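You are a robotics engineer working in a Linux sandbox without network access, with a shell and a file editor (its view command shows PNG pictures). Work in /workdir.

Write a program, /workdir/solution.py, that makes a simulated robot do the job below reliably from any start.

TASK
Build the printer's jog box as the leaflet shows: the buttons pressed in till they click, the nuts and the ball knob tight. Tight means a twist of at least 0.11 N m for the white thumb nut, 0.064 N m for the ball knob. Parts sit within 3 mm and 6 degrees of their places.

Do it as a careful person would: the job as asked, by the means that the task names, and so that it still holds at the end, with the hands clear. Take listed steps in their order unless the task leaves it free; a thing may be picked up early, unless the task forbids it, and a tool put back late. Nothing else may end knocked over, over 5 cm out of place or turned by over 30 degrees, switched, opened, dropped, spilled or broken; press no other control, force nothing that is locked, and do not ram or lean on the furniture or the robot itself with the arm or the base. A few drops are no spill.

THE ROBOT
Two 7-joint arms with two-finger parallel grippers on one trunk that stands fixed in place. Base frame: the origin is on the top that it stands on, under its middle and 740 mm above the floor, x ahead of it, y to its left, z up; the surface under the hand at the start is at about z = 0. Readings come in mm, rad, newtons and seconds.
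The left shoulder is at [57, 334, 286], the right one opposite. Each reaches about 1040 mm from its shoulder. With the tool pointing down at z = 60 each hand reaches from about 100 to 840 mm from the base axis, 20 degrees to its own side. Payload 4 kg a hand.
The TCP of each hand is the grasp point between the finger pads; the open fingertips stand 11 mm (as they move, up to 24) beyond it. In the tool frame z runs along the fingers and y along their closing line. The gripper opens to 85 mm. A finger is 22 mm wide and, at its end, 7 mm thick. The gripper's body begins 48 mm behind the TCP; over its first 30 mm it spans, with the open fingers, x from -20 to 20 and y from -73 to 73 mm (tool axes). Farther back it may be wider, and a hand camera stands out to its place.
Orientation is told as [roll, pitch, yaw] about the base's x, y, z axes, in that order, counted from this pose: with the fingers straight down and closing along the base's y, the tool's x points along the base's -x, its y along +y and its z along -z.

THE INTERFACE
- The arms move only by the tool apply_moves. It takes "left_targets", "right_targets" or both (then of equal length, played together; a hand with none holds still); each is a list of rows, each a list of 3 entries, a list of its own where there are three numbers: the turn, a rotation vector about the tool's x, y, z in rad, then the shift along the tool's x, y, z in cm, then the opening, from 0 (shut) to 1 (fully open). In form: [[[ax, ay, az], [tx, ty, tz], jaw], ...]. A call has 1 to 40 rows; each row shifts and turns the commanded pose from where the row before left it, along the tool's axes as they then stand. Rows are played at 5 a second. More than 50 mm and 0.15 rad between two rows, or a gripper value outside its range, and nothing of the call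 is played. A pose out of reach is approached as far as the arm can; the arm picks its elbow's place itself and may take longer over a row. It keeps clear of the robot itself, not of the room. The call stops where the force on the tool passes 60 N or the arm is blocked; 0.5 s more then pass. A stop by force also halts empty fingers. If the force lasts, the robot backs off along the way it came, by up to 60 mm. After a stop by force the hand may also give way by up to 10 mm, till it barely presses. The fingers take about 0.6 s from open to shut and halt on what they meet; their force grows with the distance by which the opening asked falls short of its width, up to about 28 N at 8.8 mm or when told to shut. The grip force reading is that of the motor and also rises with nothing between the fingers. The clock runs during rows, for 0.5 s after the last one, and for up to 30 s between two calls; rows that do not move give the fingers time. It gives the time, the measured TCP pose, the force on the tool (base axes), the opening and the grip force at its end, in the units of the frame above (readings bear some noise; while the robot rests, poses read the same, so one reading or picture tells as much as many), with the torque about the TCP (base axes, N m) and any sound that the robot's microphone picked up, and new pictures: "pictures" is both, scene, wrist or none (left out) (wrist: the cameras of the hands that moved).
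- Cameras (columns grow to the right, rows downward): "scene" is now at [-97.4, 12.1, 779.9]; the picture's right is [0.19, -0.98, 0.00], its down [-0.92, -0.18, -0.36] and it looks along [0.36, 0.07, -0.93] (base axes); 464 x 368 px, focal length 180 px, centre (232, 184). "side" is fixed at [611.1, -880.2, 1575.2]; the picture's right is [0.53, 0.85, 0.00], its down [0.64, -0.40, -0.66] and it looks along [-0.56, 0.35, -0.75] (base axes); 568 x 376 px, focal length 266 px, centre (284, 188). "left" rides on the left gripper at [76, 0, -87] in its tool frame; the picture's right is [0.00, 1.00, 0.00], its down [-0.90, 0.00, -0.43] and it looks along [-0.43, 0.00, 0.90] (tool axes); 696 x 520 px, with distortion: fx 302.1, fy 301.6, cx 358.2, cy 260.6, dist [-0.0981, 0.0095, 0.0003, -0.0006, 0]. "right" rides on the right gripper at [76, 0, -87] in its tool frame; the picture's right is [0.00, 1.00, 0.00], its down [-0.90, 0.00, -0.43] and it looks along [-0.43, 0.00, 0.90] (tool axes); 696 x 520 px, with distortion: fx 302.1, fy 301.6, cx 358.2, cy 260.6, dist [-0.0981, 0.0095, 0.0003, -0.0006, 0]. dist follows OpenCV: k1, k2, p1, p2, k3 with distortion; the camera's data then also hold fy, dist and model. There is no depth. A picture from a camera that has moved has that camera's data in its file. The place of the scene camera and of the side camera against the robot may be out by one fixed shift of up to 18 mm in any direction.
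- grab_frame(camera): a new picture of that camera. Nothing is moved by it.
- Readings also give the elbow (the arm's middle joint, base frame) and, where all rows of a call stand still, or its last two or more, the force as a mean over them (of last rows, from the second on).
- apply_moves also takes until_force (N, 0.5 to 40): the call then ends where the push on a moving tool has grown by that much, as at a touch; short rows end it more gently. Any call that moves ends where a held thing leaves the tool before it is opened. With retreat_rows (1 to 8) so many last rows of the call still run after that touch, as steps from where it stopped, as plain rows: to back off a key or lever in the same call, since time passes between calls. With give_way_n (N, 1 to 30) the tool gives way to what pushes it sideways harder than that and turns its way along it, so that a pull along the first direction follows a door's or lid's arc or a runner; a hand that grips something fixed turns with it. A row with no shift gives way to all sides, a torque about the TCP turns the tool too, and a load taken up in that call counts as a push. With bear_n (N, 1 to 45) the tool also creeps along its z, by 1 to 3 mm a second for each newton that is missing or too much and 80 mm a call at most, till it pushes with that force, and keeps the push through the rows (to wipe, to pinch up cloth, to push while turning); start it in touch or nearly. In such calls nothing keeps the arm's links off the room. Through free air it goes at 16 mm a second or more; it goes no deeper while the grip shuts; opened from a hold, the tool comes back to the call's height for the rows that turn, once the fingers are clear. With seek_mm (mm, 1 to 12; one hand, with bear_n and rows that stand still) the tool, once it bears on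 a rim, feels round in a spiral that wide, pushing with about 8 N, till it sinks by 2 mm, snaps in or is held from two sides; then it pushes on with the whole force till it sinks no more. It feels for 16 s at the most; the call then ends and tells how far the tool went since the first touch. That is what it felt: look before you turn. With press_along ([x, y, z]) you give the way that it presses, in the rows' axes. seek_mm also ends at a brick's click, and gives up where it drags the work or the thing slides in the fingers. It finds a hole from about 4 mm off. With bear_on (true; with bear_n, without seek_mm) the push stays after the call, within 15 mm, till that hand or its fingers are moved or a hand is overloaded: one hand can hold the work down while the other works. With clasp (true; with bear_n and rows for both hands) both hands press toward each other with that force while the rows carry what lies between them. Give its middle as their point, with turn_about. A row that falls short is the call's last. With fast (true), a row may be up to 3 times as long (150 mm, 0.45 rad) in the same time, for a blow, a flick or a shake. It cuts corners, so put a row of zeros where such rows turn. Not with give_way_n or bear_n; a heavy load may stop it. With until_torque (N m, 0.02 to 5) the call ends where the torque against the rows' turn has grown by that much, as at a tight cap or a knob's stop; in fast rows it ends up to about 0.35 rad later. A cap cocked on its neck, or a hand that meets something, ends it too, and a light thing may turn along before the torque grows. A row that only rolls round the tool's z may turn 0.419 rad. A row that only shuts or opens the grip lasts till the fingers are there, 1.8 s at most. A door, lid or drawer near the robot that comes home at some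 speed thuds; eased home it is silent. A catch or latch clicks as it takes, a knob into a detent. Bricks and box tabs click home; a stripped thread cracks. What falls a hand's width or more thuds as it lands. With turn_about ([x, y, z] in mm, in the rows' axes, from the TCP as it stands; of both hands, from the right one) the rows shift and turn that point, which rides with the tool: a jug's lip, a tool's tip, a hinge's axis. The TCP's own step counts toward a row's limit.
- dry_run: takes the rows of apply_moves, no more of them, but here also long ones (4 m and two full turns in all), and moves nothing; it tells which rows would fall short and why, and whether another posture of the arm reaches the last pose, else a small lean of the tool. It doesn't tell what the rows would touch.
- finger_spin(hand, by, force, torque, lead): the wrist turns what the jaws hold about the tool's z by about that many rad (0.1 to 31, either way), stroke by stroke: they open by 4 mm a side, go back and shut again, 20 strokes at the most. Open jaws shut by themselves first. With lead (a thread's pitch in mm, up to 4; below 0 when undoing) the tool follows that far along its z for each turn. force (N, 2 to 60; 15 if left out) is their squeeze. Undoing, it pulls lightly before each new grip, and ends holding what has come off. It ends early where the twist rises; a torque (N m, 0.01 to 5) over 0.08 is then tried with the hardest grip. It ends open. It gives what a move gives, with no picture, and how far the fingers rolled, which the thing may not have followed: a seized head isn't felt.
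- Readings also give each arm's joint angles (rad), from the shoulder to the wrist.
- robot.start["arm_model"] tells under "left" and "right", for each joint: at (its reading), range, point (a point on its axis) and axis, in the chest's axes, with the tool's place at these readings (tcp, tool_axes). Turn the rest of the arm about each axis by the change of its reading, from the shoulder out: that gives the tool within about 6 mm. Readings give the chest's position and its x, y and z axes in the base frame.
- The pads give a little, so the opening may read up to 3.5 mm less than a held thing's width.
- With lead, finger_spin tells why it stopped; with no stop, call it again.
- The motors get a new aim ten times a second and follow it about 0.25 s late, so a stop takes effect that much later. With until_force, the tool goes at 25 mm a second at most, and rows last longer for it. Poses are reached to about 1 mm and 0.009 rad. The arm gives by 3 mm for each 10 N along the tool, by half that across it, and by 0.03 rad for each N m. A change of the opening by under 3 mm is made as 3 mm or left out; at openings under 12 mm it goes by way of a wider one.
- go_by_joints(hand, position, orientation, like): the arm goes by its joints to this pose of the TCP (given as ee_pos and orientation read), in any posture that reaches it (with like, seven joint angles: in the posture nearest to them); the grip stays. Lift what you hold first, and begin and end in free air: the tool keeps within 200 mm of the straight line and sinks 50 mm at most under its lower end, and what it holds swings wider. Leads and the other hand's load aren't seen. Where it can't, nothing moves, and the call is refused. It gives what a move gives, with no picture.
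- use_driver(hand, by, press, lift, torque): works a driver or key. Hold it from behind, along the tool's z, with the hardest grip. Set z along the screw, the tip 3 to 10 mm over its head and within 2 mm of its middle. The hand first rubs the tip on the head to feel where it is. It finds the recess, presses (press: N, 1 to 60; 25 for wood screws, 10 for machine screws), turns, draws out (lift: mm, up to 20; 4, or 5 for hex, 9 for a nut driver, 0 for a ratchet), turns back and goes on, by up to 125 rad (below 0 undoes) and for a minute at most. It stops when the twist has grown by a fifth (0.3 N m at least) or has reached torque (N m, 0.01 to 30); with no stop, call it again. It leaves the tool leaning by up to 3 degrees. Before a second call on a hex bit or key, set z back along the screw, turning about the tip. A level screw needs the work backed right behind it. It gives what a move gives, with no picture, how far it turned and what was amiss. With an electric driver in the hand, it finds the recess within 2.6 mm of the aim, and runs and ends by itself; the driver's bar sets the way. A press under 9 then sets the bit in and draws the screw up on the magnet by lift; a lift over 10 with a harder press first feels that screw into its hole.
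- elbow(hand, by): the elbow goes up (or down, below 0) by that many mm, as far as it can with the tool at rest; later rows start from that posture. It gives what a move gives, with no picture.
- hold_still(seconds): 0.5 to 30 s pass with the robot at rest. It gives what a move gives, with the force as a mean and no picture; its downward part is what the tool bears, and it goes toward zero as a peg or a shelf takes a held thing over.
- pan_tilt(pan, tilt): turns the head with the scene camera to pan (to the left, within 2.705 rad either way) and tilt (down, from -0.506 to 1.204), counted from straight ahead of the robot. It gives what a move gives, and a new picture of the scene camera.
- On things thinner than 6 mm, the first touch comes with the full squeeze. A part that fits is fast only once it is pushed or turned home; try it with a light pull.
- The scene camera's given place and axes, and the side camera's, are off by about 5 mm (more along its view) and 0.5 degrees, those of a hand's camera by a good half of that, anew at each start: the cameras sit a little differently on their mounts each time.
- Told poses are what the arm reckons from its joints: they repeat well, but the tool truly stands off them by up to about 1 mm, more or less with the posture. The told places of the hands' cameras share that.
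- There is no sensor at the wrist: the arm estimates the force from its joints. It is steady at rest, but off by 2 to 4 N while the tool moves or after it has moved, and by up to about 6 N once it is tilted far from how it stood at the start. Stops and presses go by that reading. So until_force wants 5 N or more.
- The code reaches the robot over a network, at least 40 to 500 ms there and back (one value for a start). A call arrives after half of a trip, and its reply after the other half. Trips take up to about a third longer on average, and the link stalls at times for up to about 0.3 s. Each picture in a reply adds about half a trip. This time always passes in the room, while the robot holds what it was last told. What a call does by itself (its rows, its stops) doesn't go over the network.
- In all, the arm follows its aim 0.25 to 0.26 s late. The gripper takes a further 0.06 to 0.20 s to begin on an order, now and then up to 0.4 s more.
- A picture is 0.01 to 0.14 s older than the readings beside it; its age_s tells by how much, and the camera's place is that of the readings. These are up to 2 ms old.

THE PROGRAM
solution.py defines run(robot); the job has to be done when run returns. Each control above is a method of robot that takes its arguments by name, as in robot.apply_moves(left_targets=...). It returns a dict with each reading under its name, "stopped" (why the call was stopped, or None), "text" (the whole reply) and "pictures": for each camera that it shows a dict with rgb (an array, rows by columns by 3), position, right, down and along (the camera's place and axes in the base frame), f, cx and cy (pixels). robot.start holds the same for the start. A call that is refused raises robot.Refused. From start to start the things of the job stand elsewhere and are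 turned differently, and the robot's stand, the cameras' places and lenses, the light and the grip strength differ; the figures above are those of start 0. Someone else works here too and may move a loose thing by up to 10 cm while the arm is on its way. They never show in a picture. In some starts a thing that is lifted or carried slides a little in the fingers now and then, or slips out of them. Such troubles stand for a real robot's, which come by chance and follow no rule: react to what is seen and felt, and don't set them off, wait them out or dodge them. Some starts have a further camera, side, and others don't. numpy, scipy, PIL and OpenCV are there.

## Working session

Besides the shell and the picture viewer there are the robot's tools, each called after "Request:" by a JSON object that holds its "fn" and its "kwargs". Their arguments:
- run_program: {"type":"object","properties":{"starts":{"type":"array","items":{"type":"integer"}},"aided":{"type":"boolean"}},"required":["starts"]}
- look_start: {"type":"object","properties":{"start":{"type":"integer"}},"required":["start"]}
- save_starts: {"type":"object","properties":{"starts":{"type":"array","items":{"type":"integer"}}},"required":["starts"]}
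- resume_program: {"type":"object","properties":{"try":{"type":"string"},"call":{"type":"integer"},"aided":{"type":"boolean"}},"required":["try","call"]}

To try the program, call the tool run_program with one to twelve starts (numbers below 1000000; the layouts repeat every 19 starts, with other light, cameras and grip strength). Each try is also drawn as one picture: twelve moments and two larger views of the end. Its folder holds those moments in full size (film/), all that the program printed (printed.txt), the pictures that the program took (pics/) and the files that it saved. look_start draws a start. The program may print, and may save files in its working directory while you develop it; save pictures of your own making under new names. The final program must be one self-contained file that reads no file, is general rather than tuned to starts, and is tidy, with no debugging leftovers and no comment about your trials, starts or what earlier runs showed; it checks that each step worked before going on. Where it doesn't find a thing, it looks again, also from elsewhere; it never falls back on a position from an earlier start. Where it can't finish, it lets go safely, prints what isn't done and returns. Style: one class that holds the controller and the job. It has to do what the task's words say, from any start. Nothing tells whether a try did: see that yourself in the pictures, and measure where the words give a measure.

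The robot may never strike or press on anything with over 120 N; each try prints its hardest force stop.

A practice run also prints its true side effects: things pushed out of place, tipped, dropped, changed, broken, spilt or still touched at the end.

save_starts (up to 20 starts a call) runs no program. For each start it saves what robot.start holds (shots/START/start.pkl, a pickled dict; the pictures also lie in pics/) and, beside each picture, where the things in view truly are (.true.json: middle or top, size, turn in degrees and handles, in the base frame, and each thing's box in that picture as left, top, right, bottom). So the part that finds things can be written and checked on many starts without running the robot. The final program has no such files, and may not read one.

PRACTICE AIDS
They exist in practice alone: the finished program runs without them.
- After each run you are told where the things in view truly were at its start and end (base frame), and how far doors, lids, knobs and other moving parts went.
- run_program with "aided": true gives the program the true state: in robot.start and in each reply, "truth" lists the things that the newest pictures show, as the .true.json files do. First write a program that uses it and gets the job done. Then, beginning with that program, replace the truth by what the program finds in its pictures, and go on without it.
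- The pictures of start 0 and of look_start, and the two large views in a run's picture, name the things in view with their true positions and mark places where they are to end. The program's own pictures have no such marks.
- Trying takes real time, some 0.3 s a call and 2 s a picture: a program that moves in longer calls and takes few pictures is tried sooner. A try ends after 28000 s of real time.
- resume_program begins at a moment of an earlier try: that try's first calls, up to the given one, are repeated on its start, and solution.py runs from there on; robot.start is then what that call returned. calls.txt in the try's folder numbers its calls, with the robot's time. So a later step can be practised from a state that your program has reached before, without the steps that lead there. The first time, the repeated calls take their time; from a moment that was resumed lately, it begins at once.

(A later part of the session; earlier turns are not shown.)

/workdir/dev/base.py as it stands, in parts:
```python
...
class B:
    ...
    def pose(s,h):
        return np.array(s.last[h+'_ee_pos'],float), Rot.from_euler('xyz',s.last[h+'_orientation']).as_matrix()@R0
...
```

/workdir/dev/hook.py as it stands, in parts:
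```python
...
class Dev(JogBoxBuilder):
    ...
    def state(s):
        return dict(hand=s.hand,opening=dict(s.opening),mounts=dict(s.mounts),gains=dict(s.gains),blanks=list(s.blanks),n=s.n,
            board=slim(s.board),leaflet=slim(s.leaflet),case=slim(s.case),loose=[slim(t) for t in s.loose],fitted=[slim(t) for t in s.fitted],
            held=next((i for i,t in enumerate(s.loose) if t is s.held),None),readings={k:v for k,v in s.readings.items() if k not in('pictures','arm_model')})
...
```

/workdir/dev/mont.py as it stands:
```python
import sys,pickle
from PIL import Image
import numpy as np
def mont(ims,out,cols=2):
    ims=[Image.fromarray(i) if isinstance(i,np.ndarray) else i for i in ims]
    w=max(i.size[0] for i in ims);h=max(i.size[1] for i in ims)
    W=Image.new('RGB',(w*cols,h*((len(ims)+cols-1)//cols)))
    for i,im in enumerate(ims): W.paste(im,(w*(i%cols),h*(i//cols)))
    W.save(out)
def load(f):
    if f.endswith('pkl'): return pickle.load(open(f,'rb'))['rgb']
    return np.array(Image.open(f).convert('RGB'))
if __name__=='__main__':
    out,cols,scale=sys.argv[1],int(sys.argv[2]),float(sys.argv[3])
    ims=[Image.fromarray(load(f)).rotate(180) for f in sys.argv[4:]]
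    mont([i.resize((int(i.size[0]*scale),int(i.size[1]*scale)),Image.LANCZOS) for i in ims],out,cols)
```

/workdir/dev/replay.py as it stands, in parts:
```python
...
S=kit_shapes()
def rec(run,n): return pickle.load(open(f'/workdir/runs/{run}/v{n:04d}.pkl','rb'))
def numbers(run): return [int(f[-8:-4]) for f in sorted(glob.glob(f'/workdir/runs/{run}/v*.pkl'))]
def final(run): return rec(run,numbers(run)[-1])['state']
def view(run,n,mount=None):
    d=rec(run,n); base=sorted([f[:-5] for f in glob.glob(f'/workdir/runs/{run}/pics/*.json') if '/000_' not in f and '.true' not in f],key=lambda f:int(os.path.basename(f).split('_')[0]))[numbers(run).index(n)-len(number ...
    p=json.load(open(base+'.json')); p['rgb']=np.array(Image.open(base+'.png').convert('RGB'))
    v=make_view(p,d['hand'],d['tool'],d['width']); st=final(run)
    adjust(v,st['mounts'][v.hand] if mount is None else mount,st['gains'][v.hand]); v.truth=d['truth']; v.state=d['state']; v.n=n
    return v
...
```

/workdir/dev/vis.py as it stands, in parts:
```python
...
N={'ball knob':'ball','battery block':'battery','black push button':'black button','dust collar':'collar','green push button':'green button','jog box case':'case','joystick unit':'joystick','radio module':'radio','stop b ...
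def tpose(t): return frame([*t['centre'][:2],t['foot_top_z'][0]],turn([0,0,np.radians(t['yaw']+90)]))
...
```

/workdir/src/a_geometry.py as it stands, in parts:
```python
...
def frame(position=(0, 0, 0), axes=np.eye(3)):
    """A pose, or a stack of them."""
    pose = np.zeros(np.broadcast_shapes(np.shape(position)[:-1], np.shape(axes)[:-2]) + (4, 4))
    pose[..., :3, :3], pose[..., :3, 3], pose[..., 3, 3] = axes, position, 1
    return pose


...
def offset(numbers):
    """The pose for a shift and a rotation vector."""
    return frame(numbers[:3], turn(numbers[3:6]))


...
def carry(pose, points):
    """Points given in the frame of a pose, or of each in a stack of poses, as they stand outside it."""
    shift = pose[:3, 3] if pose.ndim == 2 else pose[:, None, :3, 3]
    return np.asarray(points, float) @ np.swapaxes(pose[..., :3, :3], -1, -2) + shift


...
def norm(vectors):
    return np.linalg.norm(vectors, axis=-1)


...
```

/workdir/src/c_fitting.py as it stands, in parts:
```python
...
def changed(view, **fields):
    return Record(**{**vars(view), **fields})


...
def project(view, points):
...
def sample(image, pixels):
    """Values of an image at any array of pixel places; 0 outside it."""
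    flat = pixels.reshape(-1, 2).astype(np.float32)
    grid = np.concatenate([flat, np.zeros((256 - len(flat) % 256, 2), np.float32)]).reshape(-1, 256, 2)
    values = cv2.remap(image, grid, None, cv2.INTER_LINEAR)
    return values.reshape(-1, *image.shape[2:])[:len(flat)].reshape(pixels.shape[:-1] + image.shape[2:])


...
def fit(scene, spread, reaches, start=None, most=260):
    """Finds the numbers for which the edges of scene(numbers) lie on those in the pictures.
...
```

```bash
cd /workdir; sed -n 300,580p src/f_job.py
```

```text
                if best[0] > 0.35:
                    break
            if best[1]:
                vars(part).update(vars(self.thing(*best[1:])), views=views)
                if best[0] > 0.3 and norm(carry(part.pose, part.body.middle) - expected) < 20:
                    return True
        return bool(best[1])

    def locate(self, kind):
        """A loose part of this kind, freshly looked at."""
        for search in range(4):
            alike = [part for part in self.loose if KINDS[part.kind].paint == KINDS[kind].paint]
            for part in sorted(alike, key=lambda part: (part.kind != kind, norm((part.pose - self.tool())[:3, 3]))):
                if not self.examine(part):
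                    self.loose = [other for other in self.loose if other is not part]
                    self.blanks.append(part.pose[:3, 3])
                elif part.kind == kind:
                    return part
            if search < 3:
                (self.find_panel if kind == 'panel' else self.list_parts)(self.survey(STATIONS[search % 2]))
        raise RuntimeError('the part is nowhere to be seen')

    # ------------------------------------------------------------ picking up and putting down

    def pick(self, part, grips, costs, rests):
        """Takes a part by the cheapest grip with which it can be set down in one of the rests(); tells if there is one."""
        how, heights, tools = KINDS[part.kind], relief(self.things(but=part)), part.pose @ grips
        options = []
        for spare in (14, 7):
            room = costs + crowding(tools, hand_probes(how.width, how.width + spare), heights) + 14 / spare
            options += [(cost, hand, index, spare) for hand in SIDES
                        for index, cost in enumerate(room + self.effort(hand, tools)) if np.isfinite(cost)]
        probes, trials = hand_probes(how.width + 7), 0
        for _, hand, index, spare in sorted(options)[:80]:
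            ends = rests @ grips[index]
            ends = ends[(posture(hand, ends)[1] < 3) & (lean(ends) < 1.1)]
            if trials == 12 or not len(ends) or np.isinf(crowding(ends, probes, heights)).all():
                continue
            self.use(hand)
            trials, self.opening[hand] = trials + 1, how.width + spare
            rise = ((carry(invert(tools[index]) @ part.pose, part.body.corners)) @ -Z).max() + fingertip(how.width)
            if self.travel(tools[index] @ frame(-min(rise + 10, 50) * Z), beyond=[tools[index]]):
                self.grasp(part, grips[index])
                return True
        return False

    def grasp(self, part, grip):
        """From just over a part: makes sure that it is still there, goes down and closes on it."""
        how, views = KINDS[part.kind], self.unblocked([self.look()], but=part)
        spread = [2, 2, 0, 0, 0, 0.05] if tilt(part.pose) < 1e-3 else [2, 2, 2, 0.05, 0.05, 0.05]
        part.pose = refine(part.body, part.pose, part.views + 2 * views, spread)
        if likeness(part.body, part.pose, views) < 0.12:
            raise RuntimeError('the part is no longer there')
        goal = part.pose @ grip
        self.settle(goal @ frame(-8 * Z), np.array([fingertip(how.width) * Z]))
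        self.move(goal, 3, until_force=8)
        if norm((self.tool() - goal)[:3, 3]) > 3:
            raise RuntimeError('the fingers met something on the way')
        self.set_opening(0)
        if not -4.5 < self.width() - how.width < 2.5:
            raise RuntimeError('the fingers did not close on the part')
        slip = (invert(goal) @ self.tool())[:3, 3] * [1, 0, 1]
        self.held, part.grip = part, grip @ frame(slip)
        self.move(nudge(self.tool(), 15 * Z), 8)

    def rests(self, part, axes=np.eye(3)):
        """Poses in which a part can be set down on the board, within easy reach, and a cost for each."""
        if part.kind == 'panel':
            return self.board.pose[None] @ frame((67, 250, REST_TOP)), np.zeros(1)
        spots = carry(self.board.pose, list(itertools.product(range(-110, 111, 22), range(-330, 331, 22), [BOARD_TOP])))
        free = (widened(relief(self.things(but=part)), 0) < BOARD_TOP + 1).astype(np.uint8)
        room = CELL * cv2.distanceTransform(free, cv2.DIST_L2, 3)[cells(spots)]
        handy = np.any([abs(norm((spots - shoulder(hand))[:, :2]) - 460) < 170 for hand in SIDES], 0)
        costs = np.where(handy & (room > 38), np.maximum(65 - room, 0) / 10 + norm(spots - part.pose[:3, 3]) / 200, np.inf)
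        best = np.argsort(costs)[:min(40, np.isfinite(costs).sum())]
        poses = resting(part.body, turn(np.outer(YAWS, Z)) @ axes, spots[best, None])
        return poses.reshape(-1, 4, 4), np.repeat(costs[best], len(YAWS))

    def stand_up(self, part):
        """Sets a part that leans, lies or is hard to reach upright on the board; an upturned one is first laid on its side."""
        how = KINDS[part.kind]
        if not how.length:
            part.pose = frame(part.pose[:3, 3], turn(heading(part.pose[:3, 2]) * Z) @ turn(tilt(part.pose) * Y))
        grips, hold = leaning_grips(how)
        for angle in (0, np.pi / 2, -np.pi / 2) if tilt(part.pose) > 1.9 else (0,):
            ends = resting(part.body, turn(angle * Y), np.zeros(3)) @ grips
            leans = [(lean(tools), tools[:, 2, 0] > 0) for tools in (part.pose @ grips, ends)]
            usable = np.all([amount < np.where(camera_up, 1.1, 0.8) for amount, camera_up in leans], 0)
            usable[usable] = carry(ends[usable], finger_solids(how.width)[3].corners)[..., 2].min(1) > 0.7
            costs = 0.5 * np.maximum(8 - hold, 0) + 2 * lean(ends) ** 2 + 6 * abs((part.pose @ grips)[:, 2, 1])
            if usable.any() and self.pick(part, grips[usable], costs[usable], self.rests(part, turn(angle * Y))[0]):
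                return self.put_down(turn(angle * Y))
        raise RuntimeError('there is no way to take hold of the part')

    def put_down(self, axes=np.eye(3)):
        part = self.held
        poses, costs = self.rests(part, axes)
        tools = poses @ part.grip
        costs = costs + crowding(tools, hand_probes(self.width() + 7), relief(self.things()))
        index = self.travel_to_best(nudge(tools, 14 * Z), costs, beyond=tools)
        self.lower(self.tool()[2, 3] - tools[index, 2, 3] + 4, stride=2)
        self.release()
        self.back_off(45)

    def release(self):
        part, part.pose, self.held = self.held, self.held_pose(), None
        self.set_opening(self.width() + 8)

    def let_go(self):
        """After a setback: sets down what the hand holds, and draws the open hand back."""
        try:
            if self.held:
                return self.put_down()
        except RuntimeError:
            if self.held:
                self.lower(self.tool()[2, 3], stride=4)
                self.release()
        self.set_opening(self.width() + 10)
        self.back_off(40)

    # ------------------------------------------------------------ fitting

    def seats(self, kind, x, y):
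        """The poses in the case's frame in which a part is home, and the lowest to which the fingers can bring it."""
        how = KINDS[kind]
        spins = how.spins if kind != 'panel' else np.zeros(1)
        ledge = how.entry if how.entry in (RIB_TOP, PANEL_TOP) else 0
        return frame((x, y, how.home), turn(np.outer(spins, Z))), max(how.home, ledge - how.tips)

    def fetch(self, kind, x, y):
        """Gets a part of this kind into a hand, upright and held from above."""
        how, (seats, lowest) = KINDS[kind], self.seats(kind, x, y)
        for _ in range(4):
            part = self.locate(kind)
            grips, rests = plain_grips(how), nudge(self.case.pose @ seats, (lowest + 2 - how.home) * Z)
            if (kind == 'panel' or tilt(part.pose) < 1e-3) and self.pick(part, grips, 0, rests):
                return part
            self.stand_up(part)
        raise RuntimeError('the part does not stay upright')

    def landmarks(self):
        """What shows where the case stands, as bodies with their poses in its frame."""
        return [(part.body, part.seat) for part in self.fitted if part.kind == 'panel'] or [(self.case.body, frame())]

    def sight_case(self, slack=1.5):
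        """Finds the case, and the held part, in one new picture; gives the case's pose as this arm has it."""
        view, part = self.look(), self.held
        shaft = [other for other in self.fitted if other.kind == 'joystick' and len(self.fitted) > len(STEPS) - 3]
        view.blockers = [(other.body, other.pose) for other in self.fitted + self.loose if other is not part]
        spread = [slack, slack, 1, 0.003, 0.003, slack / 150, 0.6, 0.6]
        if part:
            view.blockers.append((part.body, self.held_pose()))
            spread += [1.5, 0.5, 0.1, 0.004, 0.02, 0.01 * bool(KINDS[part.kind].length)]

        def scene(numbers):
            case = self.case.pose @ offset(numbers)
            items = [(body, case @ seat, view) for body, seat in self.landmarks()]
            items += [(other.body, case @ frame((*numbers[6:8], 0)) @ other.seat, view) for other in shaft]
            if part:
                items.append((part.body, view.tool @ nudge(invert(part.grip), numbers[8:11], numbers[11:], part.body.middle), view))
            return items

        numbers = fit(scene, spread, (10, 7, 5, 3, 2, 2), most=400)
        items = scene(numbers)
        if edge_support(items[0][0], items[0][1], [view]) < 0.2:
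            raise RuntimeError('the case is not where it was')
        if part:
            part.grip = invert(items[-1][1]) @ view.tool
        case = self.case.pose @ offset(numbers)
        self.set_case(case)
        return nudge(self.case.pose, (case - self.case.pose)[2, 3] * Z + case[:3, :3] @ [*numbers[6:8], 0])

    def insert(self, part, x, y):
        """Brings the held part over its seat and into it, as far as the fingers can, and lets go unless it is to be screwed."""
        how, (seats, lowest) = KINDS[part.kind], self.seats(part.kind, x, y)
        clear = KINDS['ball'].entry if part.kind in ('panel', 'collar') else how.entry
        tools = nudge(self.case.pose @ seats, (lowest + 2 - how.home) * Z) @ part.grip
        costs = crowding(tools, hand_probes(how.width + 8), relief(self.things()))
        aside = -28 * self.case.pose[:3, 0] * (part.kind == 'panel')
        seat = seats[self.travel_to_best(nudge(tools, (clear + 9 - lowest) * Z + aside), costs, beyond=tools)]
        feet = [(*stud, 0) for stud in STUDS] if part.kind == 'panel' else [(0, 0, 0)]

        def over(height):
            return nudge(case @ seat, (height - how.home) * Z) @ part.grip

        def height():
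            return (invert(case) @ self.held_pose())[2, 3]

        case = self.sight_case()
        if part.kind == 'panel':
            self.move(over(clear + 8))
        for attempt in range(3):
            self.settle(over(how.entry + 3), carry(invert(part.grip), feet))
            self.lower(height() - (how.entry - 2 if how.torque else lowest) + 3, stride=max(1.2, (how.entry - lowest) / 8))
            if height() > (how.entry + lowest) / 2 and not how.torque and attempt == 2:
                self.play([self.tool()] * 2, bear_n=10, seek_mm=4)
            if height() < (how.entry + lowest) / 2 and not how.torque:
                break
            part.grip = frame((height() - how.entry + 0.6 * bool(how.torque)) * Z) @ part.grip
            case = self.sight_case(slack=0.7)
            if how.torque and norm((self.held_pose() - case @ seat)[:2, 3]) < 0.9:
                break
            self.move(nudge(self.tool(), 3 * Z))
        else:
            raise RuntimeError('the part does not go in')
        self.loose = [other for other in self.loose if other is not part]
        self.fitted.append(part)
        part.seat = seat
        self.release() if not how.torque else setattr(self, 'held', None)
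        self.set_case(self.case.pose)

    def screw(self, part):
        """With the fingers round a nut or the ball: turns it till it is tight."""
        how, turned = KINDS[part.kind], 0.0
        for _ in range(7):
            self.readings = self.call('finger_spin', hand=self.hand, by=31, force=15, torque=how.torque, lead=1)
            self.opening[self.hand] = self.width()
            if 'torque asked for' in self.readings['text']:
                return
            turned += abs(self.readings['fingers rolled'])
            height = max(how.entry - 1 - turned / (2 * np.pi), how.home) + how.tips + fingertip(how.width)
            axes = downward(heading(-self.tool()[:3, 0]))
            self.settle(frame(carry(self.sight_case(), (*part.seat[:2, 3], height)), axes), np.array([20 * Z]))
        raise RuntimeError('it does not get tight')

    def press(self, part):
        """Presses on a fitted part with the fingertips; gives how far it stands proud of its seat, and whether it clicked."""
        how = KINDS[part.kind]
        opening = 15 if part.kind == 'collar' else 0
        spot = carry(part.pose, (-8 * (part.kind == 'panel'), 25 * (part.kind == 'panel'), how.top + fingertip(opening)))
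        self.move(nudge(self.tool(), max(spot[2] + 16 - self.tool()[2, 3], 0) * Z))
        self.opening[self.hand] = opening
        goal = frame(spot + 16 * Z, downward(heading(-self.tool()[:3, 0])))
        self.set_opening(opening)
        self.move(goal)
        self.lower(self.tool()[2, 3] - spot[2] + 3 + 0.4 * how.force, how.force, stride=2)
        proud, clicked = self.tool()[2, 3] - spot[2], 'heard' in self.readings['text']
        self.move(nudge(self.tool(), 25 * Z))
        return proud, clicked

    def fasten(self, part):
        """Screws or presses a part home, and checks by touch that it is."""
        how = KINDS[part.kind]
        if how.torque:
            self.screw(part)
        for _ in range(2):
            proud, clicked = self.press(part)
            if abs(proud) < 2 and (clicked or how.force < 20):
                return
        if not -2 < proud < 0.8:
            raise RuntimeError(f'it stands {proud:.1f} mm off its seat')

    def do_step(self, kind, x, y):
        done = len(self.fitted)
        for _ in range(6):
            try:
                part = self.fetch(kind, x, y)
                self.insert(part, x, y)
                return self.fasten(part)
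            except RuntimeError as setback:
                print(f'{kind}: {setback}')
                self.loose, self.fitted = self.loose + self.fitted[done:], self.fitted[:done]
                self.let_go()
        raise RuntimeError(f'the {kind} could not be fitted')

    def build(self):
        try:
            self.take_stock()
            for step in STEPS:
                self.do_step(*step)
        except RuntimeError as setback:
            print(f'Stopped, as {setback}. Not fitted:', ', '.join(kind for kind, _, _ in STEPS[len(self.fitted):]))
        try:
            self.park()
        except RuntimeError as setback:
            print(f'The hand is not parked: {setback}')


def run(robot):
    JogBoxBuilder(robot).build()
```

```bash
cd /workdir; cat dev/hook.py dev/replay.py dev/vis.py dev/build.py; ls runs; ls runs/008_start3 | head -30
```

```text
# ================================================================ DEV HOOKS
import pickle, time, traceback, base64, zlib, os
NAMES={'ball knob':'ball','battery block':'battery','black push button':'black button','dust collar':'collar','green push button':'green button','jog box case':'case','joystick unit':'joystick','radio module':'radio','stop button':'stop button','white push button':'white button','white thumb nut':'nut','yellow push button':'yellow button','button panel':'panel','jog box leaflet':'leaflet','jog box parts board':'board'}
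LOG=open('log.txt','w')
def r1(a,n=1): return np.round(np.asarray(a,float),n).tolist()
def slim(t):
    return t and {k:v for k,v in vars(t).items() if k not in('body','views')}
class Dev(JogBoxBuilder):
    def __init__(s,robot):
        s.n=OPTS.get('n0',0); s.truth={}; s.depth=0; s.t0=time.time(); s.last_truth=[]
        super().__init__(robot)
    def say(s,*a):
        print('%4d %6.1f %4.0f %s '%(s.n,s.readings['t'],time.time()-s.t0,s.hand[0])+' '*s.depth+' '.join(str(x) for x in a),file=LOG,flush=True)
    def state(s):
        return dict(hand=s.hand,opening=dict(s.opening),mounts=dict(s.mounts),gains=dict(s.gains),blanks=list(s.blanks),n=s.n,
            board=slim(s.board),leaflet=slim(s.leaflet),case=slim(s.case),loose=[slim(t) for t in s.loose],fitted=[slim(t) for t in s.fitted],
            held=next((i for i,t in enumerate(s.loose) if t is s.held),None),readings={k:v for k,v in s.readings.items() if k not in('pictures','arm_model')})
    def restore(s,d):
        mk=lambda t:t and Record(body=s.shapes[t['kind']],**t)
        for k in('hand','opening','mounts','gains','blanks','n'): setattr(s,k,d[k])
        for k in('board','leaflet','case'): setattr(s,k,mk(d[k]))
        s.loose=[mk(t) for t in d['loose']]; s.fitted=[mk(t) for t in d['fitted']]; s.held=None if d['held'] is None else s.loose[d['held']]
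        s.readings=d['readings']
    def call(s,control,**k):
        s.n+=1
        r=super().call(control,**k)
        if r.get('truth'): s.last_truth=r['truth']
        if control=='dry_run' and 'short' in r['text']: s.say('DRY',r['text'][:200].replace('\n',' | '))
        if control=='finger_spin': s.say('spin',{a:b for a,b in r.items() if not a.startswith(('left','right','chest','head','text','pictures','truth'))},r[s.hand+'_ee_pos'],r[s.hand+'_orientation'])
        if control=='apply_moves':
            o={a:b for a,b in k.items() if 'targets' not in a}
            ex=[l for l in r['text'].split('\n') if l.startswith(('heard','the '))]
            if o or r['stopped'] or ex or OPTS.get('verbose'): s.say('mv',len(k[s.hand+'_targets']),o,r[s.hand+'_ee_pos'],r[s.hand+'_orientation'],'F',r[s.hand+'_ft_force'],'w',r[s.hand+'_grip_width'],(r['stopped'] or '')[:75],*ex)
        return r
    def look(s):
        v=super().look(); v.n=s.n
        pickle.dump(dict(n=s.n,hand=v.hand,tool=v.tool,width=v.width,truth=s.last_truth,state=s.state()),open('v%04d.pkl'%s.n,'wb'))
        return v
    def true(s,t,pose=None):
        pose=t.pose if pose is None else pose
        c=carry(pose,t.body.middle); me='%s %s tilt %.0f yaw %.1f low %.1f'%(t.kind,r1(c),np.degrees(tilt(pose)),np.degrees(heading(pose[:3,0])),carry(pose,t.body.corners)[:,2].min())
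        T=[x for x in s.last_truth if NAMES.get(x['name'])==t.kind]
        if not T: return me
        x=min(T,key=lambda x:norm(c[:2]-x['centre'][:2]))
        return me+' | TRUE d%s tilt %s yaw %s z%s'%(r1(c-x['centre']),x.get('tilt'),x['yaw']+90,x['foot_top_z'])
    def settle(s,goal,points=np.zeros((1,3))):
        n=s.n; super().settle(goal,points); s.say('settle',s.n-n,r1(carry(s.tool(),points)-carry(goal,points),2))
    def take_stock(s):
        super().take_stock()
        for h in SIDES: s.say('mount',h,r1(s.mounts[h][:3],2),r1(s.mounts[h][3:]*1e3))
    def list_parts(s,views):
        super().list_parts(views)
        for t in s.things(): s.say(' list',s.true(t))
    def examine(s,part):
        ok=super().examine(part); s.say('examined',ok,s.true(part),'like %.2f'%likeness(part.body,part.pose,part.views) if hasattr(part,'views') else ''); return ok
    def grasp(s,part,grip):
        s.say('grasp lean %.0f'%np.degrees(lean(part.pose@grip)),'rel %.0f'%np.degrees(lean(grip)),'open',s.opening[s.hand],'q',s.readings[s.hand+'_joint angles'],'pred %.2f'%posture(s.hand,s.tool())[0])
        try: super().grasp(part,grip)
        finally: s.say('grasped',s.true(part),'w',s.width())
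    def sight_case(s,**k):
        g=s.held and invert(s.held.grip); c0=s.case.pose
        c=super().sight_case(**k)
        s.say('case',r1(c[:3,3],2),'moved',r1((c-c0)[:2,3],2),s.true(s.case).split('yaw',1)[1])
        if s.held: s.say('held',s.true(s.held,s.held_pose()),'slid',r1((invert(s.held.grip)-g)[:3,3],2),r1(turn_between(g,invert(s.held.grip))*1e3,0))
        return c
    def press(s,part):
        r=super().press(part); s.say('press',part.kind,r1(r[0]),r[1]); return r
    def screw(s,part):
        super().screw(part)
    def do_step(s,kind,x,y):
        pickle.dump(s.state(),open('step%02d.pkl'%len(s.fitted),'wb'))
        s.say('==== STEP',len(s.fitted),kind)
        super().do_step(kind,x,y)
    def let_go(s):
        s.say('SETBACK',traceback.format_exc().strip().split('\n')[-1]); super().let_go()
    def stand_up(s,part):
        s.say('stand_up',part.kind); super().stand_up(part)

def run(robot):
    d=Dev(robot)
    try:
        if 'state' in OPTS: d.restore(pickle.loads(zlib.decompress(base64.b64decode(OPTS['state']))))
        else: d.take_stock()
        if OPTS.get('mode')=='tidy':
            for part in list(d.loose):
                try:
                    if d.examine(part) and part.kind!='panel' and (tilt(part.pose)>1e-3 or min(norm((part.pose[:3,3]-shoulder(h))[:2]) for h in SIDES)<150):
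                        d.stand_up(part); d.examine(part)
                except RuntimeError as e: print(part.kind,e); d.let_go()
        else:
            for step in STEPS[len(d.fitted):OPTS.get('until',99)]: d.do_step(*step)
        d.park()
    except Exception:
        d.say(traceback.format_exc()); print(traceback.format_exc()[-600:])
    d.say('END')
from vis import *
import json
from PIL import Image
S=kit_shapes()
def rec(run,n): return pickle.load(open(f'/workdir/runs/{run}/v{n:04d}.pkl','rb'))
def numbers(run): return [int(f[-8:-4]) for f in sorted(glob.glob(f'/workdir/runs/{run}/v*.pkl'))]
def final(run): return rec(run,numbers(run)[-1])['state']
def view(run,n,mount=None):
    d=rec(run,n); base=sorted([f[:-5] for f in glob.glob(f'/workdir/runs/{run}/pics/*.json') if '/000_' not in f and '.true' not in f],key=lambda f:int(os.path.basename(f).split('_')[0]))[numbers(run).index(n)-len(numbers(run))]
    p=json.load(open(base+'.json')); p['rgb']=np.array(Image.open(base+'.png').convert('RGB'))
    v=make_view(p,d['hand'],d['tool'],d['width']); st=final(run)
    adjust(v,st['mounts'][v.hand] if mount is None else mount,st['gains'][v.hand]); v.truth=d['truth']; v.state=d['state']; v.n=n
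    return v
def job(state):
    J=JogBoxBuilder.__new__(JogBoxBuilder); J.shapes=S
    mk=lambda t:t and Record(body=S[t['kind']],**t)
    for k in('hand','opening','mounts','gains','blanks','readings'): setattr(J,k,state[k])
    for k in('board','leaflet','case'): setattr(J,k,mk(state[k]))
    J.loose=[mk(t) for t in state['loose']]; J.fitted=[mk(t) for t in state['fitted']]; J.held=None if state['held'] is None else J.loose[state['held']]
    return J
def truth(v,kind): return [t for t in v.truth if N.get(t['name'])==kind]
def crop(v,P,size=300,pad=1.4):
    P=project(v,P); c=(P.min(0)+P.max(0))/2; k=size/((P.max(0)-P.min(0)).max()*pad)
    return cv2.warpAffine(v.rgb,np.array([[-k,0,size/2+k*c[0]],[0,-k,size/2+k*c[1]]]),(size,size),flags=cv2.INTER_CUBIC)
def pair(body,pose,v,size=300): return [crop(v,carry(pose,body.corners),size),draw([(body,pose,v)],size,1.4)]
import sys,pickle,os,glob,time
sys.path.insert(0,os.path.dirname(__file__))
from mont import *
for _f in sorted(glob.glob('/workdir/src/[a-f]_*.py')): exec(compile(open(_f).read(),_f,'exec'))
N={'ball knob':'ball','battery block':'battery','black push button':'black button','dust collar':'collar','green push button':'green button','jog box case':'case','joystick unit':'joystick','radio module':'radio','stop button':'stop button','white push button':'white button','white thumb nut':'nut','yellow push button':'yellow button','button panel':'panel','jog box leaflet':'leaflet','jog box parts board':'board'}
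def tpose(t): return frame([*t['centre'][:2],t['foot_top_z'][0]],turn([0,0,np.radians(t['yaw']+90)]))
def raw(f):
    d=pickle.load(open(f,'rb')); v=make_view(d,d.get('hand'),frame(*d['tool']),d['width']); v.rgb=d['rgb']; v.truth=d.get('truth'); return v
def load_views(fs,mount=np.zeros(6),gains=None):
    vs=[raw(f) for f in fs]
    if gains is None: gains=white_balance(vs)
    for v in vs: adjust(v,mount,gains); v.gains=gains
    return vs
def mounted(v,m):
    w=changed(v,pose=v.told@frame(m[:3],turn(m[3:6])))
    if len(m)>6: w.focal=v.focal*(1+m[6])
    return w
def draw(items,size=450,pad=1.25,v=None):
    v=v or items[0][2]; lines=[contour(*it,most=500) for it in items]
    P=np.concatenate([project(v,carry(it[1],it[0].corners)) for it in items]); c=(P.min(0)+P.max(0))/2; r=(P.max(0)-P.min(0)).max()/2*pad
    k=size/(2*r); M=np.array([[-k,0,size/2+k*c[0]],[0,-k,size/2+k*c[1]]])
    im=cv2.warpAffine(v.rgb if hasattr(v,'rgb') else v.smooth.astype(np.uint8),M,(size,size),flags=cv2.INTER_CUBIC)
    for l in lines:
        for p,o in zip(l.pixels,l.outer):
            q=M@[*p,1]; cv2.circle(im,(int(q[0]*16),int(q[1]*16)),12,(255,0,255) if o else (0,255,0),-1,cv2.LINE_AA,4)
    return im
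def resid(it,reach=2):
    l=contour(*it); o,w=nearest_edges(it[2],l,reach); g=w>0.5
    return len(o),round(g.mean(),2),round(float(np.median(abs(o[g]))),2)
PC=dict(board=(110,130,150),wood=(150,120,80),mat=(30,90,70),white=(255,255,255),black=(0,0,0),blue=(0,0,255),teal=(0,220,220),green=(0,255,0),yellow=(255,255,0),orange=(255,128,0),red=(255,0,0))
def paintmap(v):
    rest=1-sum(s/255 for s in v.shares.values())
    im=sum((s/255)[...,None]*np.array(PC[k]) for k,s in v.shares.items())+rest[...,None]*[255,0,255]
    return (im*v.clear[...,None]+(1-v.clear[...,None])*60).astype(np.uint8)[::-1,::-1]
def ortho(v,c,z,hx,hy,res=0.25,grid=10):
    Xs,Ys=np.meshgrid(np.arange(hx,-hx-1e-6,-res),np.arange(hy,-hy-1e-6,-res),indexing='ij')
    uv=project(v,np.stack([Xs+c[0],Ys+c[1],Xs*0+z],-1)).astype(np.float32)
    im=cv2.remap(v.rgb,uv[...,0],uv[...,1],cv2.INTER_CUBIC)
    if grid:
        for x in range(-int(hx//grid)*grid,int(hx)+1,grid):
            for y in range(-int(hy//grid)*grid,int(hy)+1,grid):
                cv2.circle(im,(int((hy-y)/res),int((hx-x)/res)),2 if x and y else 3,(255,0,0) if x and y else (0,0,255),-1)
    return im
"""build.py final | build.py key=value ... (dev build); state=path embeds a step state"""
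import sys,glob,base64,zlib,pickle
src=''.join(open(f).read() for f in sorted(glob.glob('/workdir/src/[a-z]_*.py')))
if sys.argv[1:]!=['final']:
    O={}
    for a in sys.argv[1:]:
        k,v=a.split('=')
        if k=='state':
            b=open(v,'rb').read(); print('resume at call',pickle.loads(b)['n']); v=base64.b64encode(zlib.compress(b)).decode()
        elif v.lstrip('-').isdigit(): v=int(v)
        O[k]=v
    src+='\nOPTS=%r\n'%O+open('/workdir/dev/hook.py').read()
compile(src,'solution.py','exec'); open('/workdir/solution.py','w').write(src); print(len(src.splitlines()),'lines')
002_start0
003_start0
004_start0
005_start0
006_start0
007_start1
007_start2
007_start3
007_start4
007_start5
007_start6
007_start7
007_start8
008_start12
008_start3
008_start6
008_start7
calls.txt
film
film.png
log.txt
pics
printed.txt
solution.py
v0005.pkl
v0008.pkl
v0011.pkl
v0014.pkl
v0019.pkl
v0022.pkl
v0025.pkl
v0028.pkl
v0031.pkl
v0034.pkl
v0037.pkl
v0040.pkl
v0045.pkl
v0048.pkl
v0051.pkl
v0054.pkl
v0057.pkl
v0060.pkl
v0063.pkl
v0066.pkl
v0069.pkl
v0072.pkl
v0075.pkl
```

```bash
cd /workdir; for s in 3 12; do echo == $s; grep -E "mount|examined" runs/008_start$s/log.txt | cut -c1-190; done; cat dev/c2.py | head -40
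```

```text
== 3
  54   98.6  154 l mount left [1.33, 1.63, -0.37] [-1.7, 1.3, 0.1]
  54   98.6  154 l mount right [1.38, 0.56, 0.94] [1.6, -0.6, -0.1]
  60  119.0  176 l examined True panel [405.8, 251.7, 34.2] tilt 0 yaw -0.2 low 21.2 | TRUE d[-1.2, 1.7, 1.2] tilt 0 yaw 0.0 z[20.0, 45.0] like 0.59
  66  127.8  190 l examined True joystick [196.0, 181.6, 47.0] tilt 0 yaw -88.8 low 8.0 | TRUE d[0.0, 1.6, 0.0] tilt 0 yaw 93.0 z[8.0, 86.0] like 0.29
  72  139.3  207 l examined True stop button [102.8, -143.7, 20.9] tilt 2 yaw -66.3 low 0.3 | TRUE d[-0.2, 0.3, 0.9] tilt 0 yaw 139.0 z[0.0, 41.0] like 0.44
  91  175.3  257 l examined True stop button [228.3, -133.2, 28.2] tilt 0 yaw 35.1 low 8.0 | TRUE d[-0.7, 0.8, 0.2] tilt 0 yaw 181.0 z[8.0, 49.0] like 0.50
  99  193.6  281 r examined True green button [132.9, -227.3, 17.2] tilt 3 yaw 32.4 low 2.3 | TRUE d[-0.1, 1.7, 3.2] tilt 0 yaw 183.0 z[0.0, 29.0] like 0.47
 121  237.9  342 r examined True green button [250.5, -261.0, 24.8] tilt 1 yaw 77.8 low 10.4 | TRUE d[0.5, 2.0, 2.8] tilt 0 yaw 40.0 z[8.0, 37.0] like 0.50
 129  255.1  363 l examined True battery [170.0, 269.1, 13.2] tilt 13 yaw 109.9 low 0.7 | TRUE d[-0.0, 2.1, 1.2] tilt 14 yaw -70.0 z[0.0, 25.0] like 0.39
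 154  310.2  432 l examined True battery [229.3, 265.3, 16.5] tilt 0 yaw 120.7 low 8.0 | TRUE d[-1.7, 1.3, -0.5] tilt 0 yaw -60.0 z[8.0, 25.0] like 0.31
 169  334.2  471 l examined True radio [255.4, 378.6, 11.4] tilt 18 yaw -3.0 low -0.2 | TRUE d[-1.6, 1.6, -0.6] tilt 26 yaw 178.0 z[0.0, 24.0] like 0.24
 192  376.7  530 l examined True radio [273.3, 197.7, 17.5] tilt 2 yaw 90.2 low 9.5 | TRUE d[-0.7, 0.7, 2.5] tilt 0 yaw 91.0 z[8.0, 22.0] like 0.46
 200  392.4  550 r examined True ball [501.7, -269.8, 18.1] tilt 41 yaw 72.4 low 0.6 | TRUE d[0.7, 2.2, 3.1] tilt 0 yaw -29.0 z[0.0, 31.0] like 0.41
 222  433.5  602 r examined True ball [449.2, -266.3, 26.7] tilt 93 yaw -14.3 low 10.0 | TRUE d[2.2, -0.3, 2.7] tilt 48 yaw -73.0 z[-3.0, 52.0] like 0.37
 228  442.5  614 r examined True collar [481.3, -389.9, 8.2] tilt 5 yaw 30.6 low 0.7 | TRUE d[1.3, 1.1, 2.2] tilt 0 yaw 6.0 z[0.0, 12.0] like 0.44
 251  484.1  669 r examined True collar [451.1, -333.0, 12.1] tilt 179 yaw 149.3 low 6.0 | TRUE d[2.1, -1.0, -1.9] tilt 0 yaw 39.0 z[8.0, 20.0] like 0.48
 266  512.0  709 r examined True nut [499.3, 47.4, 13.6] tilt 86 yaw 63.2 low 1.7 | TRUE d[0.3, 1.4, 1.6] tilt 90 yaw 181.0 z[-3.0, 26.0] like 0.21
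 274  526.8  728 r examined True black button [202.0, -207.0, 24.2] tilt 0 yaw 125.2 low 10.0 | TRUE d[-2.0, 3.0, 2.2] tilt 0 yaw 269.0 z[8.0, 37.0] like 0.41
 292  560.9  779 r examined True black button [225.5, -198.4, 24.5] tilt 2 yaw 121.2 low 9.9 | TRUE d[-1.5, 1.6, 2.5] tilt 0 yaw 235.0 z[8.0, 37.0] like 0.52
 307  588.0  817 r examined False nut [481.9, -194.6, 17.2] tilt 8 yaw 82.5 low 9.0 | TRUE d[-1.1, 0.4, 2.2] tilt 2 yaw 101.0 z[8.0, 22.0] 
 313  599.4  833 r examined True black button [287.0, -357.3, 24.6] tilt 0 yaw 120.2 low 10.3 | TRUE d[1.0, 0.7, 2.6] tilt 0 yaw 119.0 z[8.0, 37.0] like 0.44
 335  638.1  879 r examined True black button [361.6, -264.5, 22.2] tilt 0 yaw 60.0 low 8.0 | TRUE d[0.6, 0.5, 0.2] tilt 0 yaw 156.0 z[8.0, 37.0] like 0.36
 350  663.1  910 r examined True white button [289.1, -202.6, 24.7] tilt 0 yaw -67.1 low 10.3 | TRUE d[-0.9, 1.4, 2.7] tilt 0 yaw 257.0 z[8.0, 37.0] like 0.22
 382  718.0  985 r examined False white button [293.5, -175.7, 24.8] tilt 1 yaw 30.0 low 10.5 | TRUE d[0.5, 0.3, 2.8] tilt 0 yaw 253.0 z[8.0, 37.0] like 0.00
 388  729.4  998 r examined True yellow button [361.0, -201.6, 26.5] tilt 0 yaw 55.2 low 12.2 | TRUE d[-0.0, 2.4, 4.5] tilt 0 yaw -57.0 z[8.0, 37.0] like 0.35
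 420  783.4 1067 r examined True yellow button [383.0, -175.9, 23.4] tilt 0 yaw 0.7 low 9.1 | TRUE d[-0.0, 0.1, 1.4] tilt 0 yaw -53.0 z[8.0, 37.0] like 0.35
== 12
  54   79.5  140 l mount left [0.85, 0.21, -4.05] [-2.0, -1.1, -0.7]
  54   79.5  140 l mount right [0.21, 3.24, -3.17] [-3.0, 0.9, 0.5]
  60   98.5  162 l examined True panel [406.7, 251.1, 33.2] tilt 0 yaw -0.0 low 20.3 | TRUE d[-0.3, 1.1, 0.2] tilt 0 yaw 0.0 z[20.0, 45.0] like 0.65
  66  105.9  176 l examined True joystick [247.6, 267.0, 47.0] tilt 0 yaw 17.3 low 8.0 | TRUE d[-0.4, 1.0, 0.0] tilt 0 yaw 197.0 z[8.0, 86.0] like 0.38
  74  118.4  194 r examined True ball [446.5, -335.4, 25.4] tilt 23 yaw -11.5 low 7.7 | TRUE d[1.5, 0.6, 2.4] tilt 0 yaw 254.0 z[8.0, 39.0] like 0.64
  96  149.2  240 r examined True ball [454.0, -331.7, 24.3] tilt 71 yaw 141.4 low 7.2 | TRUE d[-1.0, 1.3, 1.3] tilt 0 yaw 215.0 z[8.0, 39.0] like 0.69
 111  176.2  281 r examined True green button [165.6, -191.6, 13.5] tilt 86 yaw 166.4 low -0.2 | TRUE d[-0.4, 0.4, 0.5] tilt 84 yaw 178.0 z[-5.0, 31.0] like 0.51
 123  194.4  302 r examined True yellow button [329.1, -422.2, 15.6] tilt 1 yaw -63.0 low 1.1 | TRUE d[0.1, -0.2, 1.6] tilt 0 yaw 221.0 z[0.0, 29.0] like 0.50
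 141  222.5  345 r examined True yellow button [449.9, -240.1, 23.6] tilt 0 yaw 4.2 low 9.2 | TRUE d[-0.1, 0.9, 1.6] tilt 0 yaw 201.0 z[8.0, 37.0] like 0.48
 147  231.8  360 r examined True stop button [163.1, -310.3, 14.5] tilt 84 yaw -121.6 low 0.0 | TRUE d[1.1, 0.7, 0.5] tilt 83 yaw 166.0 z[-9.0, 37.0] like 0.52
 155  244.5  379 r examined True black button [245.8, -361.3, 22.2] tilt 0 yaw -27.8 low 8.0 | TRUE d[0.8, -0.3, 0.2] tilt 0 yaw 50.0 z[8.0, 37.0] like 0.40
 161  252.0  394 r examined True collar [509.5, -423.7, 7.5] tilt 0 yaw 59.1 low 1.4 | TRUE d[0.5, 0.3, 1.5] tilt 0 yaw 40.0 z[0.0, 12.0] like 0.71
 192  302.7  475 r examined True white button [368.0, -265.9, 23.6] tilt 2 yaw 55.2 low 9.0 | TRUE d[1.0, 1.1, 1.6] tilt 0 yaw 245.0 z[8.0, 37.0] like 0.41
 215  335.5  527 r examined True white button [296.5, -239.8, 22.2] tilt 0 yaw 151.7 low 8.0 | TRUE d[1.5, 0.2, 0.2] tilt 0 yaw 178.0 z[8.0, 37.0] like 0.30
 232  367.6  575 l examined False radio [218.6, 380.7, 11.8] tilt 11 yaw -167.7 low 0.9 | TRUE d[-1.4, -0.3, -0.2] tilt 17 yaw 194.0 z[0.0, 24.0] like 0.27
 247  391.7  609 l examined True nut [469.6, -131.1, 15.1] tilt 0 yaw -60.5 low 8.0 | TRUE d[0.6, 0.9, 0.1] tilt 0 yaw -17.0 z[8.0, 22.0] like 0.29
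 253  399.0  621 l examined True black button [275.5, -165.6, 23.3] tilt 2 yaw 179.1 low 8.6 | TRUE d[0.5, 0.4, 1.3] tilt 0 yaw 104.0 z[8.0, 37.0] like 0.45
 276  432.8  667 l examined True black button [252.7, -172.6, 22.2] tilt 0 yaw 156.7 low 8.0 | TRUE d[0.7, 0.4, 0.2] tilt 0 yaw 129.0 z[8.0, 37.0] like 0.46
 282  444.3  681 l examined True battery [176.4, 275.0, 13.4] tilt 10 yaw 26.2 low 1.2 | TRUE d[0.4, 1.0, 0.4] tilt 10 yaw 206.0 z[0.0, 27.0] like 0.36
 305  486.2  738 r examined True battery [253.5, 179.1, 16.5] tilt 0 yaw -30.5 low 8.0 | TRUE d[0.5, 1.1, -0.5] tilt 0 yaw 150.0 z[8.0, 25.0] like 0.43
 311  495.1  751 r examined True nut [493.0, 52.4, 12.4] tilt 44 yaw -48.8 low 1.4 | TRUE d[1.0, 0.4, 1.4] tilt 42 yaw 169.0 z[-4.0, 26.0] like 0.39
 334  531.7  808 r examined True nut [450.6, 91.4, 15.1] tilt 0 yaw 118.6 low 8.0 | TRUE d[0.6, 1.4, 0.1] tilt 0 yaw -72.0 z[8.0, 22.0] like 0.38
from vis import *
import time,collections
t=time.time(); S=kit_shapes(); print(time.time()-t,{k:len(s.skin.spots) for k,s in S.items()})
N={'ball knob':'ball','battery block':'battery','black push button':'black button','dust collar':'collar','green push button':'green button','jog box case':'case','joystick unit':'joystick','radio module':'radio','stop button':'stop button','white push button':'white button','white thumb nut':'nut','yellow push button':'yellow button','button panel':'panel'}
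def tpose(t): return frame([*t['centre'][:2],t['foot_top_z'][0]],turn([0,0,np.radians(t['yaw']+90)]))
out=collections.defaultdict(list)
for s in range(2,9):
  for h in 'lr':
    vs=[mkview(f'/workdir/runs/007_start{s}/s{k}{h}.pkl') for k in range(4)]
    T=[t for v in vs for t in v.d['truth']]; T=list({(t['name'],tuple(t['centre'])):t for t in T}.values())
    big=[(S[N[t['name']]],tpose(t)) for t in T if t['name'] in('jog box case','button panel')]
    m=fit(lambda x:[(b,p,mounted(v,x)) for v in vs for b,p in big],[3,3,3,.006,.006,.006],[8,6,4,3,2,2],most=300)
    vs=[mounted(v,m) for v in vs]
    cp=big[0][1] if big[0][0] is S['case'] else big[1][1]
    def cols(v,P):
        px=project(v,P); ok=(sample(v.clear,px)>.99)&((P-v.pose[:3,3])@v.pose[:3,2]>30); return sample(v.rgb.astype(np.float32),px[ok])
    g=np.stack(np.meshgrid(np.arange(-50,51,5),np.arange(-90,91,5),[4]),-1).reshape(-1,3)
    W=np.concatenate([cols(v,carry(cp,g)) for v in vs]); w=np.median(W/W.mean(1,keepdims=True),0)
    print(s,h,np.round(m[:3],1),np.round(m[3:]*1e3,1),np.round(w,3),np.median(W).round())
    for v in vs:
        for t in v.d['truth']:
            if t['name'] in N and t['tilt']==0:
                b=S[N[t['name']]]; p=tpose(t); eye=unit(carry(invert(p),v.pose[:3,3])-b.middle)
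                vis=(b.skin.shown[(SIGHTS@eye).argmax()]>0)&(b.skin.normals@eye>0.35)
                for pa in set(b.skin.paints):
                    P=b.skin.spots[vis&(b.skin.paints==pa)]
                    if len(P): out[pa+'/'+N[t['name']]].append(cols(v,carry(p,P))/w)
        g=np.stack(np.meshgrid(np.arange(-135,136,9),np.arange(-360,361,9),[0]),-1).reshape(-1,3); g=g[(abs(g[:,1])>150)&~((g[:,1]>0)&(g[:,0]>-30))]
        out['board'].append(cols(v,carry(cp,g))/w)
        g=np.stack(np.meshgrid(np.arange(150,500,9),np.arange(480,600,9),[0]),-1).reshape(-1,3); out['wood'].append(cols(v,g*1.)/w)
        g=np.stack(np.meshgrid(np.arange(490,600,9),np.arange(-500,-380,9),[0]),-1).reshape(-1,3); out['wood'].append(cols(v,g*1.)/w)
        g=np.stack(np.meshgrid(np.arange(20,130,5),np.arange(-260,-160,5),[0]),-1).reshape(-1,3); out['mat'].append(cols(v,g*1.)/w)
out={k:np.concatenate(v) for k,v in out.items()}
pickle.dump(out,open('/tmp/cols.pkl','wb'))
```

```bash
cd /workdir; python - <<'E'
import pickle
d=pickle.load(open('runs/008_start3/v0040.pkl','rb'))
for t in d['truth']: print(t)
E
```

```text
{'name': 'joystick unit', 'centre': [196.0, 180.0, 47.0], 'size': [42.0, 42.0, 78.0], 'yaw': 3.0, 'tilt': 0, 'foot_top_z': [8.0, 86.0]}
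{'name': 'battery block', 'centre': [171.0, 267.0, 12.0], 'size': [34.0, 46.0, 17.0], 'yaw': -160.0, 'tilt': 14, 'foot_top_z': [0.0, 25.0]}
{'name': 'radio module', 'centre': [257.0, 377.0, 12.0], 'size': [26.0, 48.0, 14.0], 'yaw': 88.0, 'tilt': 26, 'foot_top_z': [0.0, 24.0]}
{'name': 'button panel', 'centre': [407.0, 250.0, 33.0], 'size': [220.0, 130.0, 25.0], 'yaw': -90.0, 'tilt': 0, 'foot_top_z': [20.0, 45.0]}
{'name': 'dust collar', 'centre': [480.0, -391.0, 6.0], 'size': [32.0, 32.0, 12.0], 'yaw': -84.0, 'tilt': 0, 'foot_top_z': [0.0, 12.0]}
{'name': 'white thumb nut', 'centre': [499.0, 46.0, 12.0], 'size': [24.0, 24.0, 14.0], 'yaw': 91.0, 'tilt': 90, 'foot_top_z': [-3.0, 26.0]}
{'name': 'ball knob', 'centre': [501.0, -272.0, 15.0], 'size': [34.0, 33.0, 30.0], 'yaw': -119.0, 'tilt': 0, 'foot_top_z': [0.0, 31.0]}
{'name': 'white push button', 'centre': [290.0, -204.0, 22.0], 'size': [28.0, 28.0, 28.0], 'yaw': 167.0, 'tilt': 0, 'foot_top_z': [8.0, 37.0]}
{'name': 'green push button', 'centre': [133.0, -229.0, 14.0], 'size': [28.0, 28.0, 28.0], 'yaw': 93.0, 'tilt': 0, 'foot_top_z': [0.0, 29.0]}
{'name': 'yellow push button', 'centre': [361.0, -204.0, 22.0], 'size': [28.0, 28.0, 28.0], 'yaw': -147.0, 'tilt': 0, 'foot_top_z': [8.0, 37.0]}
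{'name': 'black push button', 'centre': [286.0, -358.0, 22.0], 'size': [28.0, 28.0, 28.0], 'yaw': 29.0, 'tilt': 0, 'foot_top_z': [8.0, 37.0]}
{'name': 'black push button', 'centre': [204.0, -210.0, 22.0], 'size': [28.0, 28.0, 28.0], 'yaw': 179.0, 'tilt': 0, 'foot_top_z': [8.0, 37.0]}
{'name': 'stop button', 'centre': [103.0, -144.0, 20.0], 'size': [31.0, 31.0, 40.0], 'yaw': 49.0, 'tilt': 0, 'foot_top_z': [0.0, 41.0]}
{'name': 'jog box case', 'centre': [340.0, 0.0, 36.0], 'size': [220.0, 130.0, 57.0], 'yaw': -90.0, 'tilt': 0, 'foot_top_z': [8.0, 65.0]}
{'name': 'jog box parts board', 'centre': [340.0, 0.0, 10.0], 'size': [740.0, 290.0, 20.0], 'yaw': -90.0, 'tilt': 0, 'foot_top_z': [0.0, 20.0]}
{'name': 'jog box leaflet', 'centre': [624.0, -12.0, 133.0], 'size': [420.0, 193.0, 265.0], 'yaw': -91.0, 'tilt': 0, 'foot_top_z': [0.0, 265.0]}
```

```bash
cd /workdir; cat > dev/g1.py <<'E'
from replay import *
run=sys.argv[1]; hand=sys.argv[2]
ns=[n for n in numbers(run) if rec(run,n)['hand']==hand]
vs=[view(run,n) for n in ns[:26]]
st=final(run); print('calib',np.round(st['mounts'][hand][:3],2),np.round(st['mounts'][hand][3:]*1e3,1))
items=[]
for v in vs:
    if v.state['held'] is not None: continue
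    for t in v.truth:
        k=N.get(t['name'])
        if k in S and t['tilt']==0 and k not in('leaflet','board'):
            p=tpose(t)
            if k=='panel': p=p@frame(axes=np.eye(3))
            d=norm(p[:3,3]-v.pose[:3,3])
            if d<330 and sample(v.clear,project(v,carry(p,S[k].middle)[None]))[0]>0.5: items.append((k,p,v))
print(len(items))
def mk(sel,free):
    def scene(x):
        out=[]
        for k,p,v in items:
            if sel(k):
                w=changed(v,pose=frame(x[6:9])@v.told@offset(x[:6]),focal=v.focal*(1+x[9]))
                out.append((S[k],p,w))
        return out
    sp=np.array([3,3,3,.006,.006,.006,1,1,1,0.005])*free
    x=fit(scene,sp,(5,4,3,2,2),start=np.r_[st['mounts'][hand],0,0,0,0],most=150)
    print(np.round(x[:3],2),np.round(x[3:6]*1e3,1),np.round(x[6:9],2),np.round(x[9]*1e3,1))
    return x
f=np.array([1]*8+[0,0])
for name,sel in [('all',lambda k:True),('case',lambda k:k=='case'),('small',lambda k:k not in('case','panel')),('button',lambda k:'button' in k)]:
    print(name); mk(sel,f); mk(sel,np.ones(10))
E
(python dev/g1.py 008_start3 right > /tmp/o1 2>&1 &) ; python dev/g1.py 008_start12 right; sleep 5; cat /tmp/o1
```

```text
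calib [ 0.21  3.24 -3.17] [-3.   0.9  0.5]
66
all
[-0.7   2.18 -1.64] [-6.1  3.3  1. ] [-0.66 -0.93  0.  ] 0.0
[-0.63  1.95 -1.7 ] [-6.2  3.1  1.1] [-0.65 -0.87  0.45] 2.5
case
[ 0.07  3.23 -3.  ] [-2.6  1.3  0.9] [-0.55 -1.04  0.  ] -0.0
[ 0.23  2.97 -2.33] [-2.9  0.6  0.5] [-0.58 -1.    0.39] -2.0
small
[-0.7   2.19 -1.62] [-6.   3.3  1.1] [-0.66 -0.94  0.  ] 0.0
[-0.64  1.96 -1.73] [-6.1  3.1  1.1] [-0.65 -0.88  0.45] 2.7
button
[-0.25  2.43 -1.57] [-5.7  1.9  0.8] [-0.55 -0.91  0.  ] 0.0
[-0.21  2.11 -1.45] [-5.6  1.9  1. ] [-0.54 -0.83  0.6 ] 1.8
calib [1.38 0.56 0.94] [ 1.6 -0.6 -0.1]
65
all
[ 1.71 -0.49  4.84] [4.5 2.6 2.4] [ 0.04 -1.04 -0.  ] 0.0
[ 1.64 -0.3   4.17] [4.3 3.  2.4] [ 0.06 -1.06 -0.33] 2.6
case
[ 1.89 -0.61  3.26] [2.  2.2 2.4] [ 0.1  -1.17 -0.  ] 0.0
[ 1.93 -0.53  2.8 ] [1.7 2.  2.6] [ 0.1  -1.17 -0.31] 1.0
small
[ 1.71 -0.51  4.86] [4.4 2.6 2.4] [ 0.04 -1.03 -0.  ] 0.0
[ 1.62 -0.29  4.11] [4.3 3.1 2.3] [ 0.06 -1.07 -0.33] 3.1
button
[ 1.74 -0.88  4.98] [2.9 2.4 2.7] [ 0.03 -1.13 -0.  ] 0.0
[ 1.7  -0.7   4.56] [3.2 2.6 2.6] [ 0.03 -1.13 -0.18] 1.6
```

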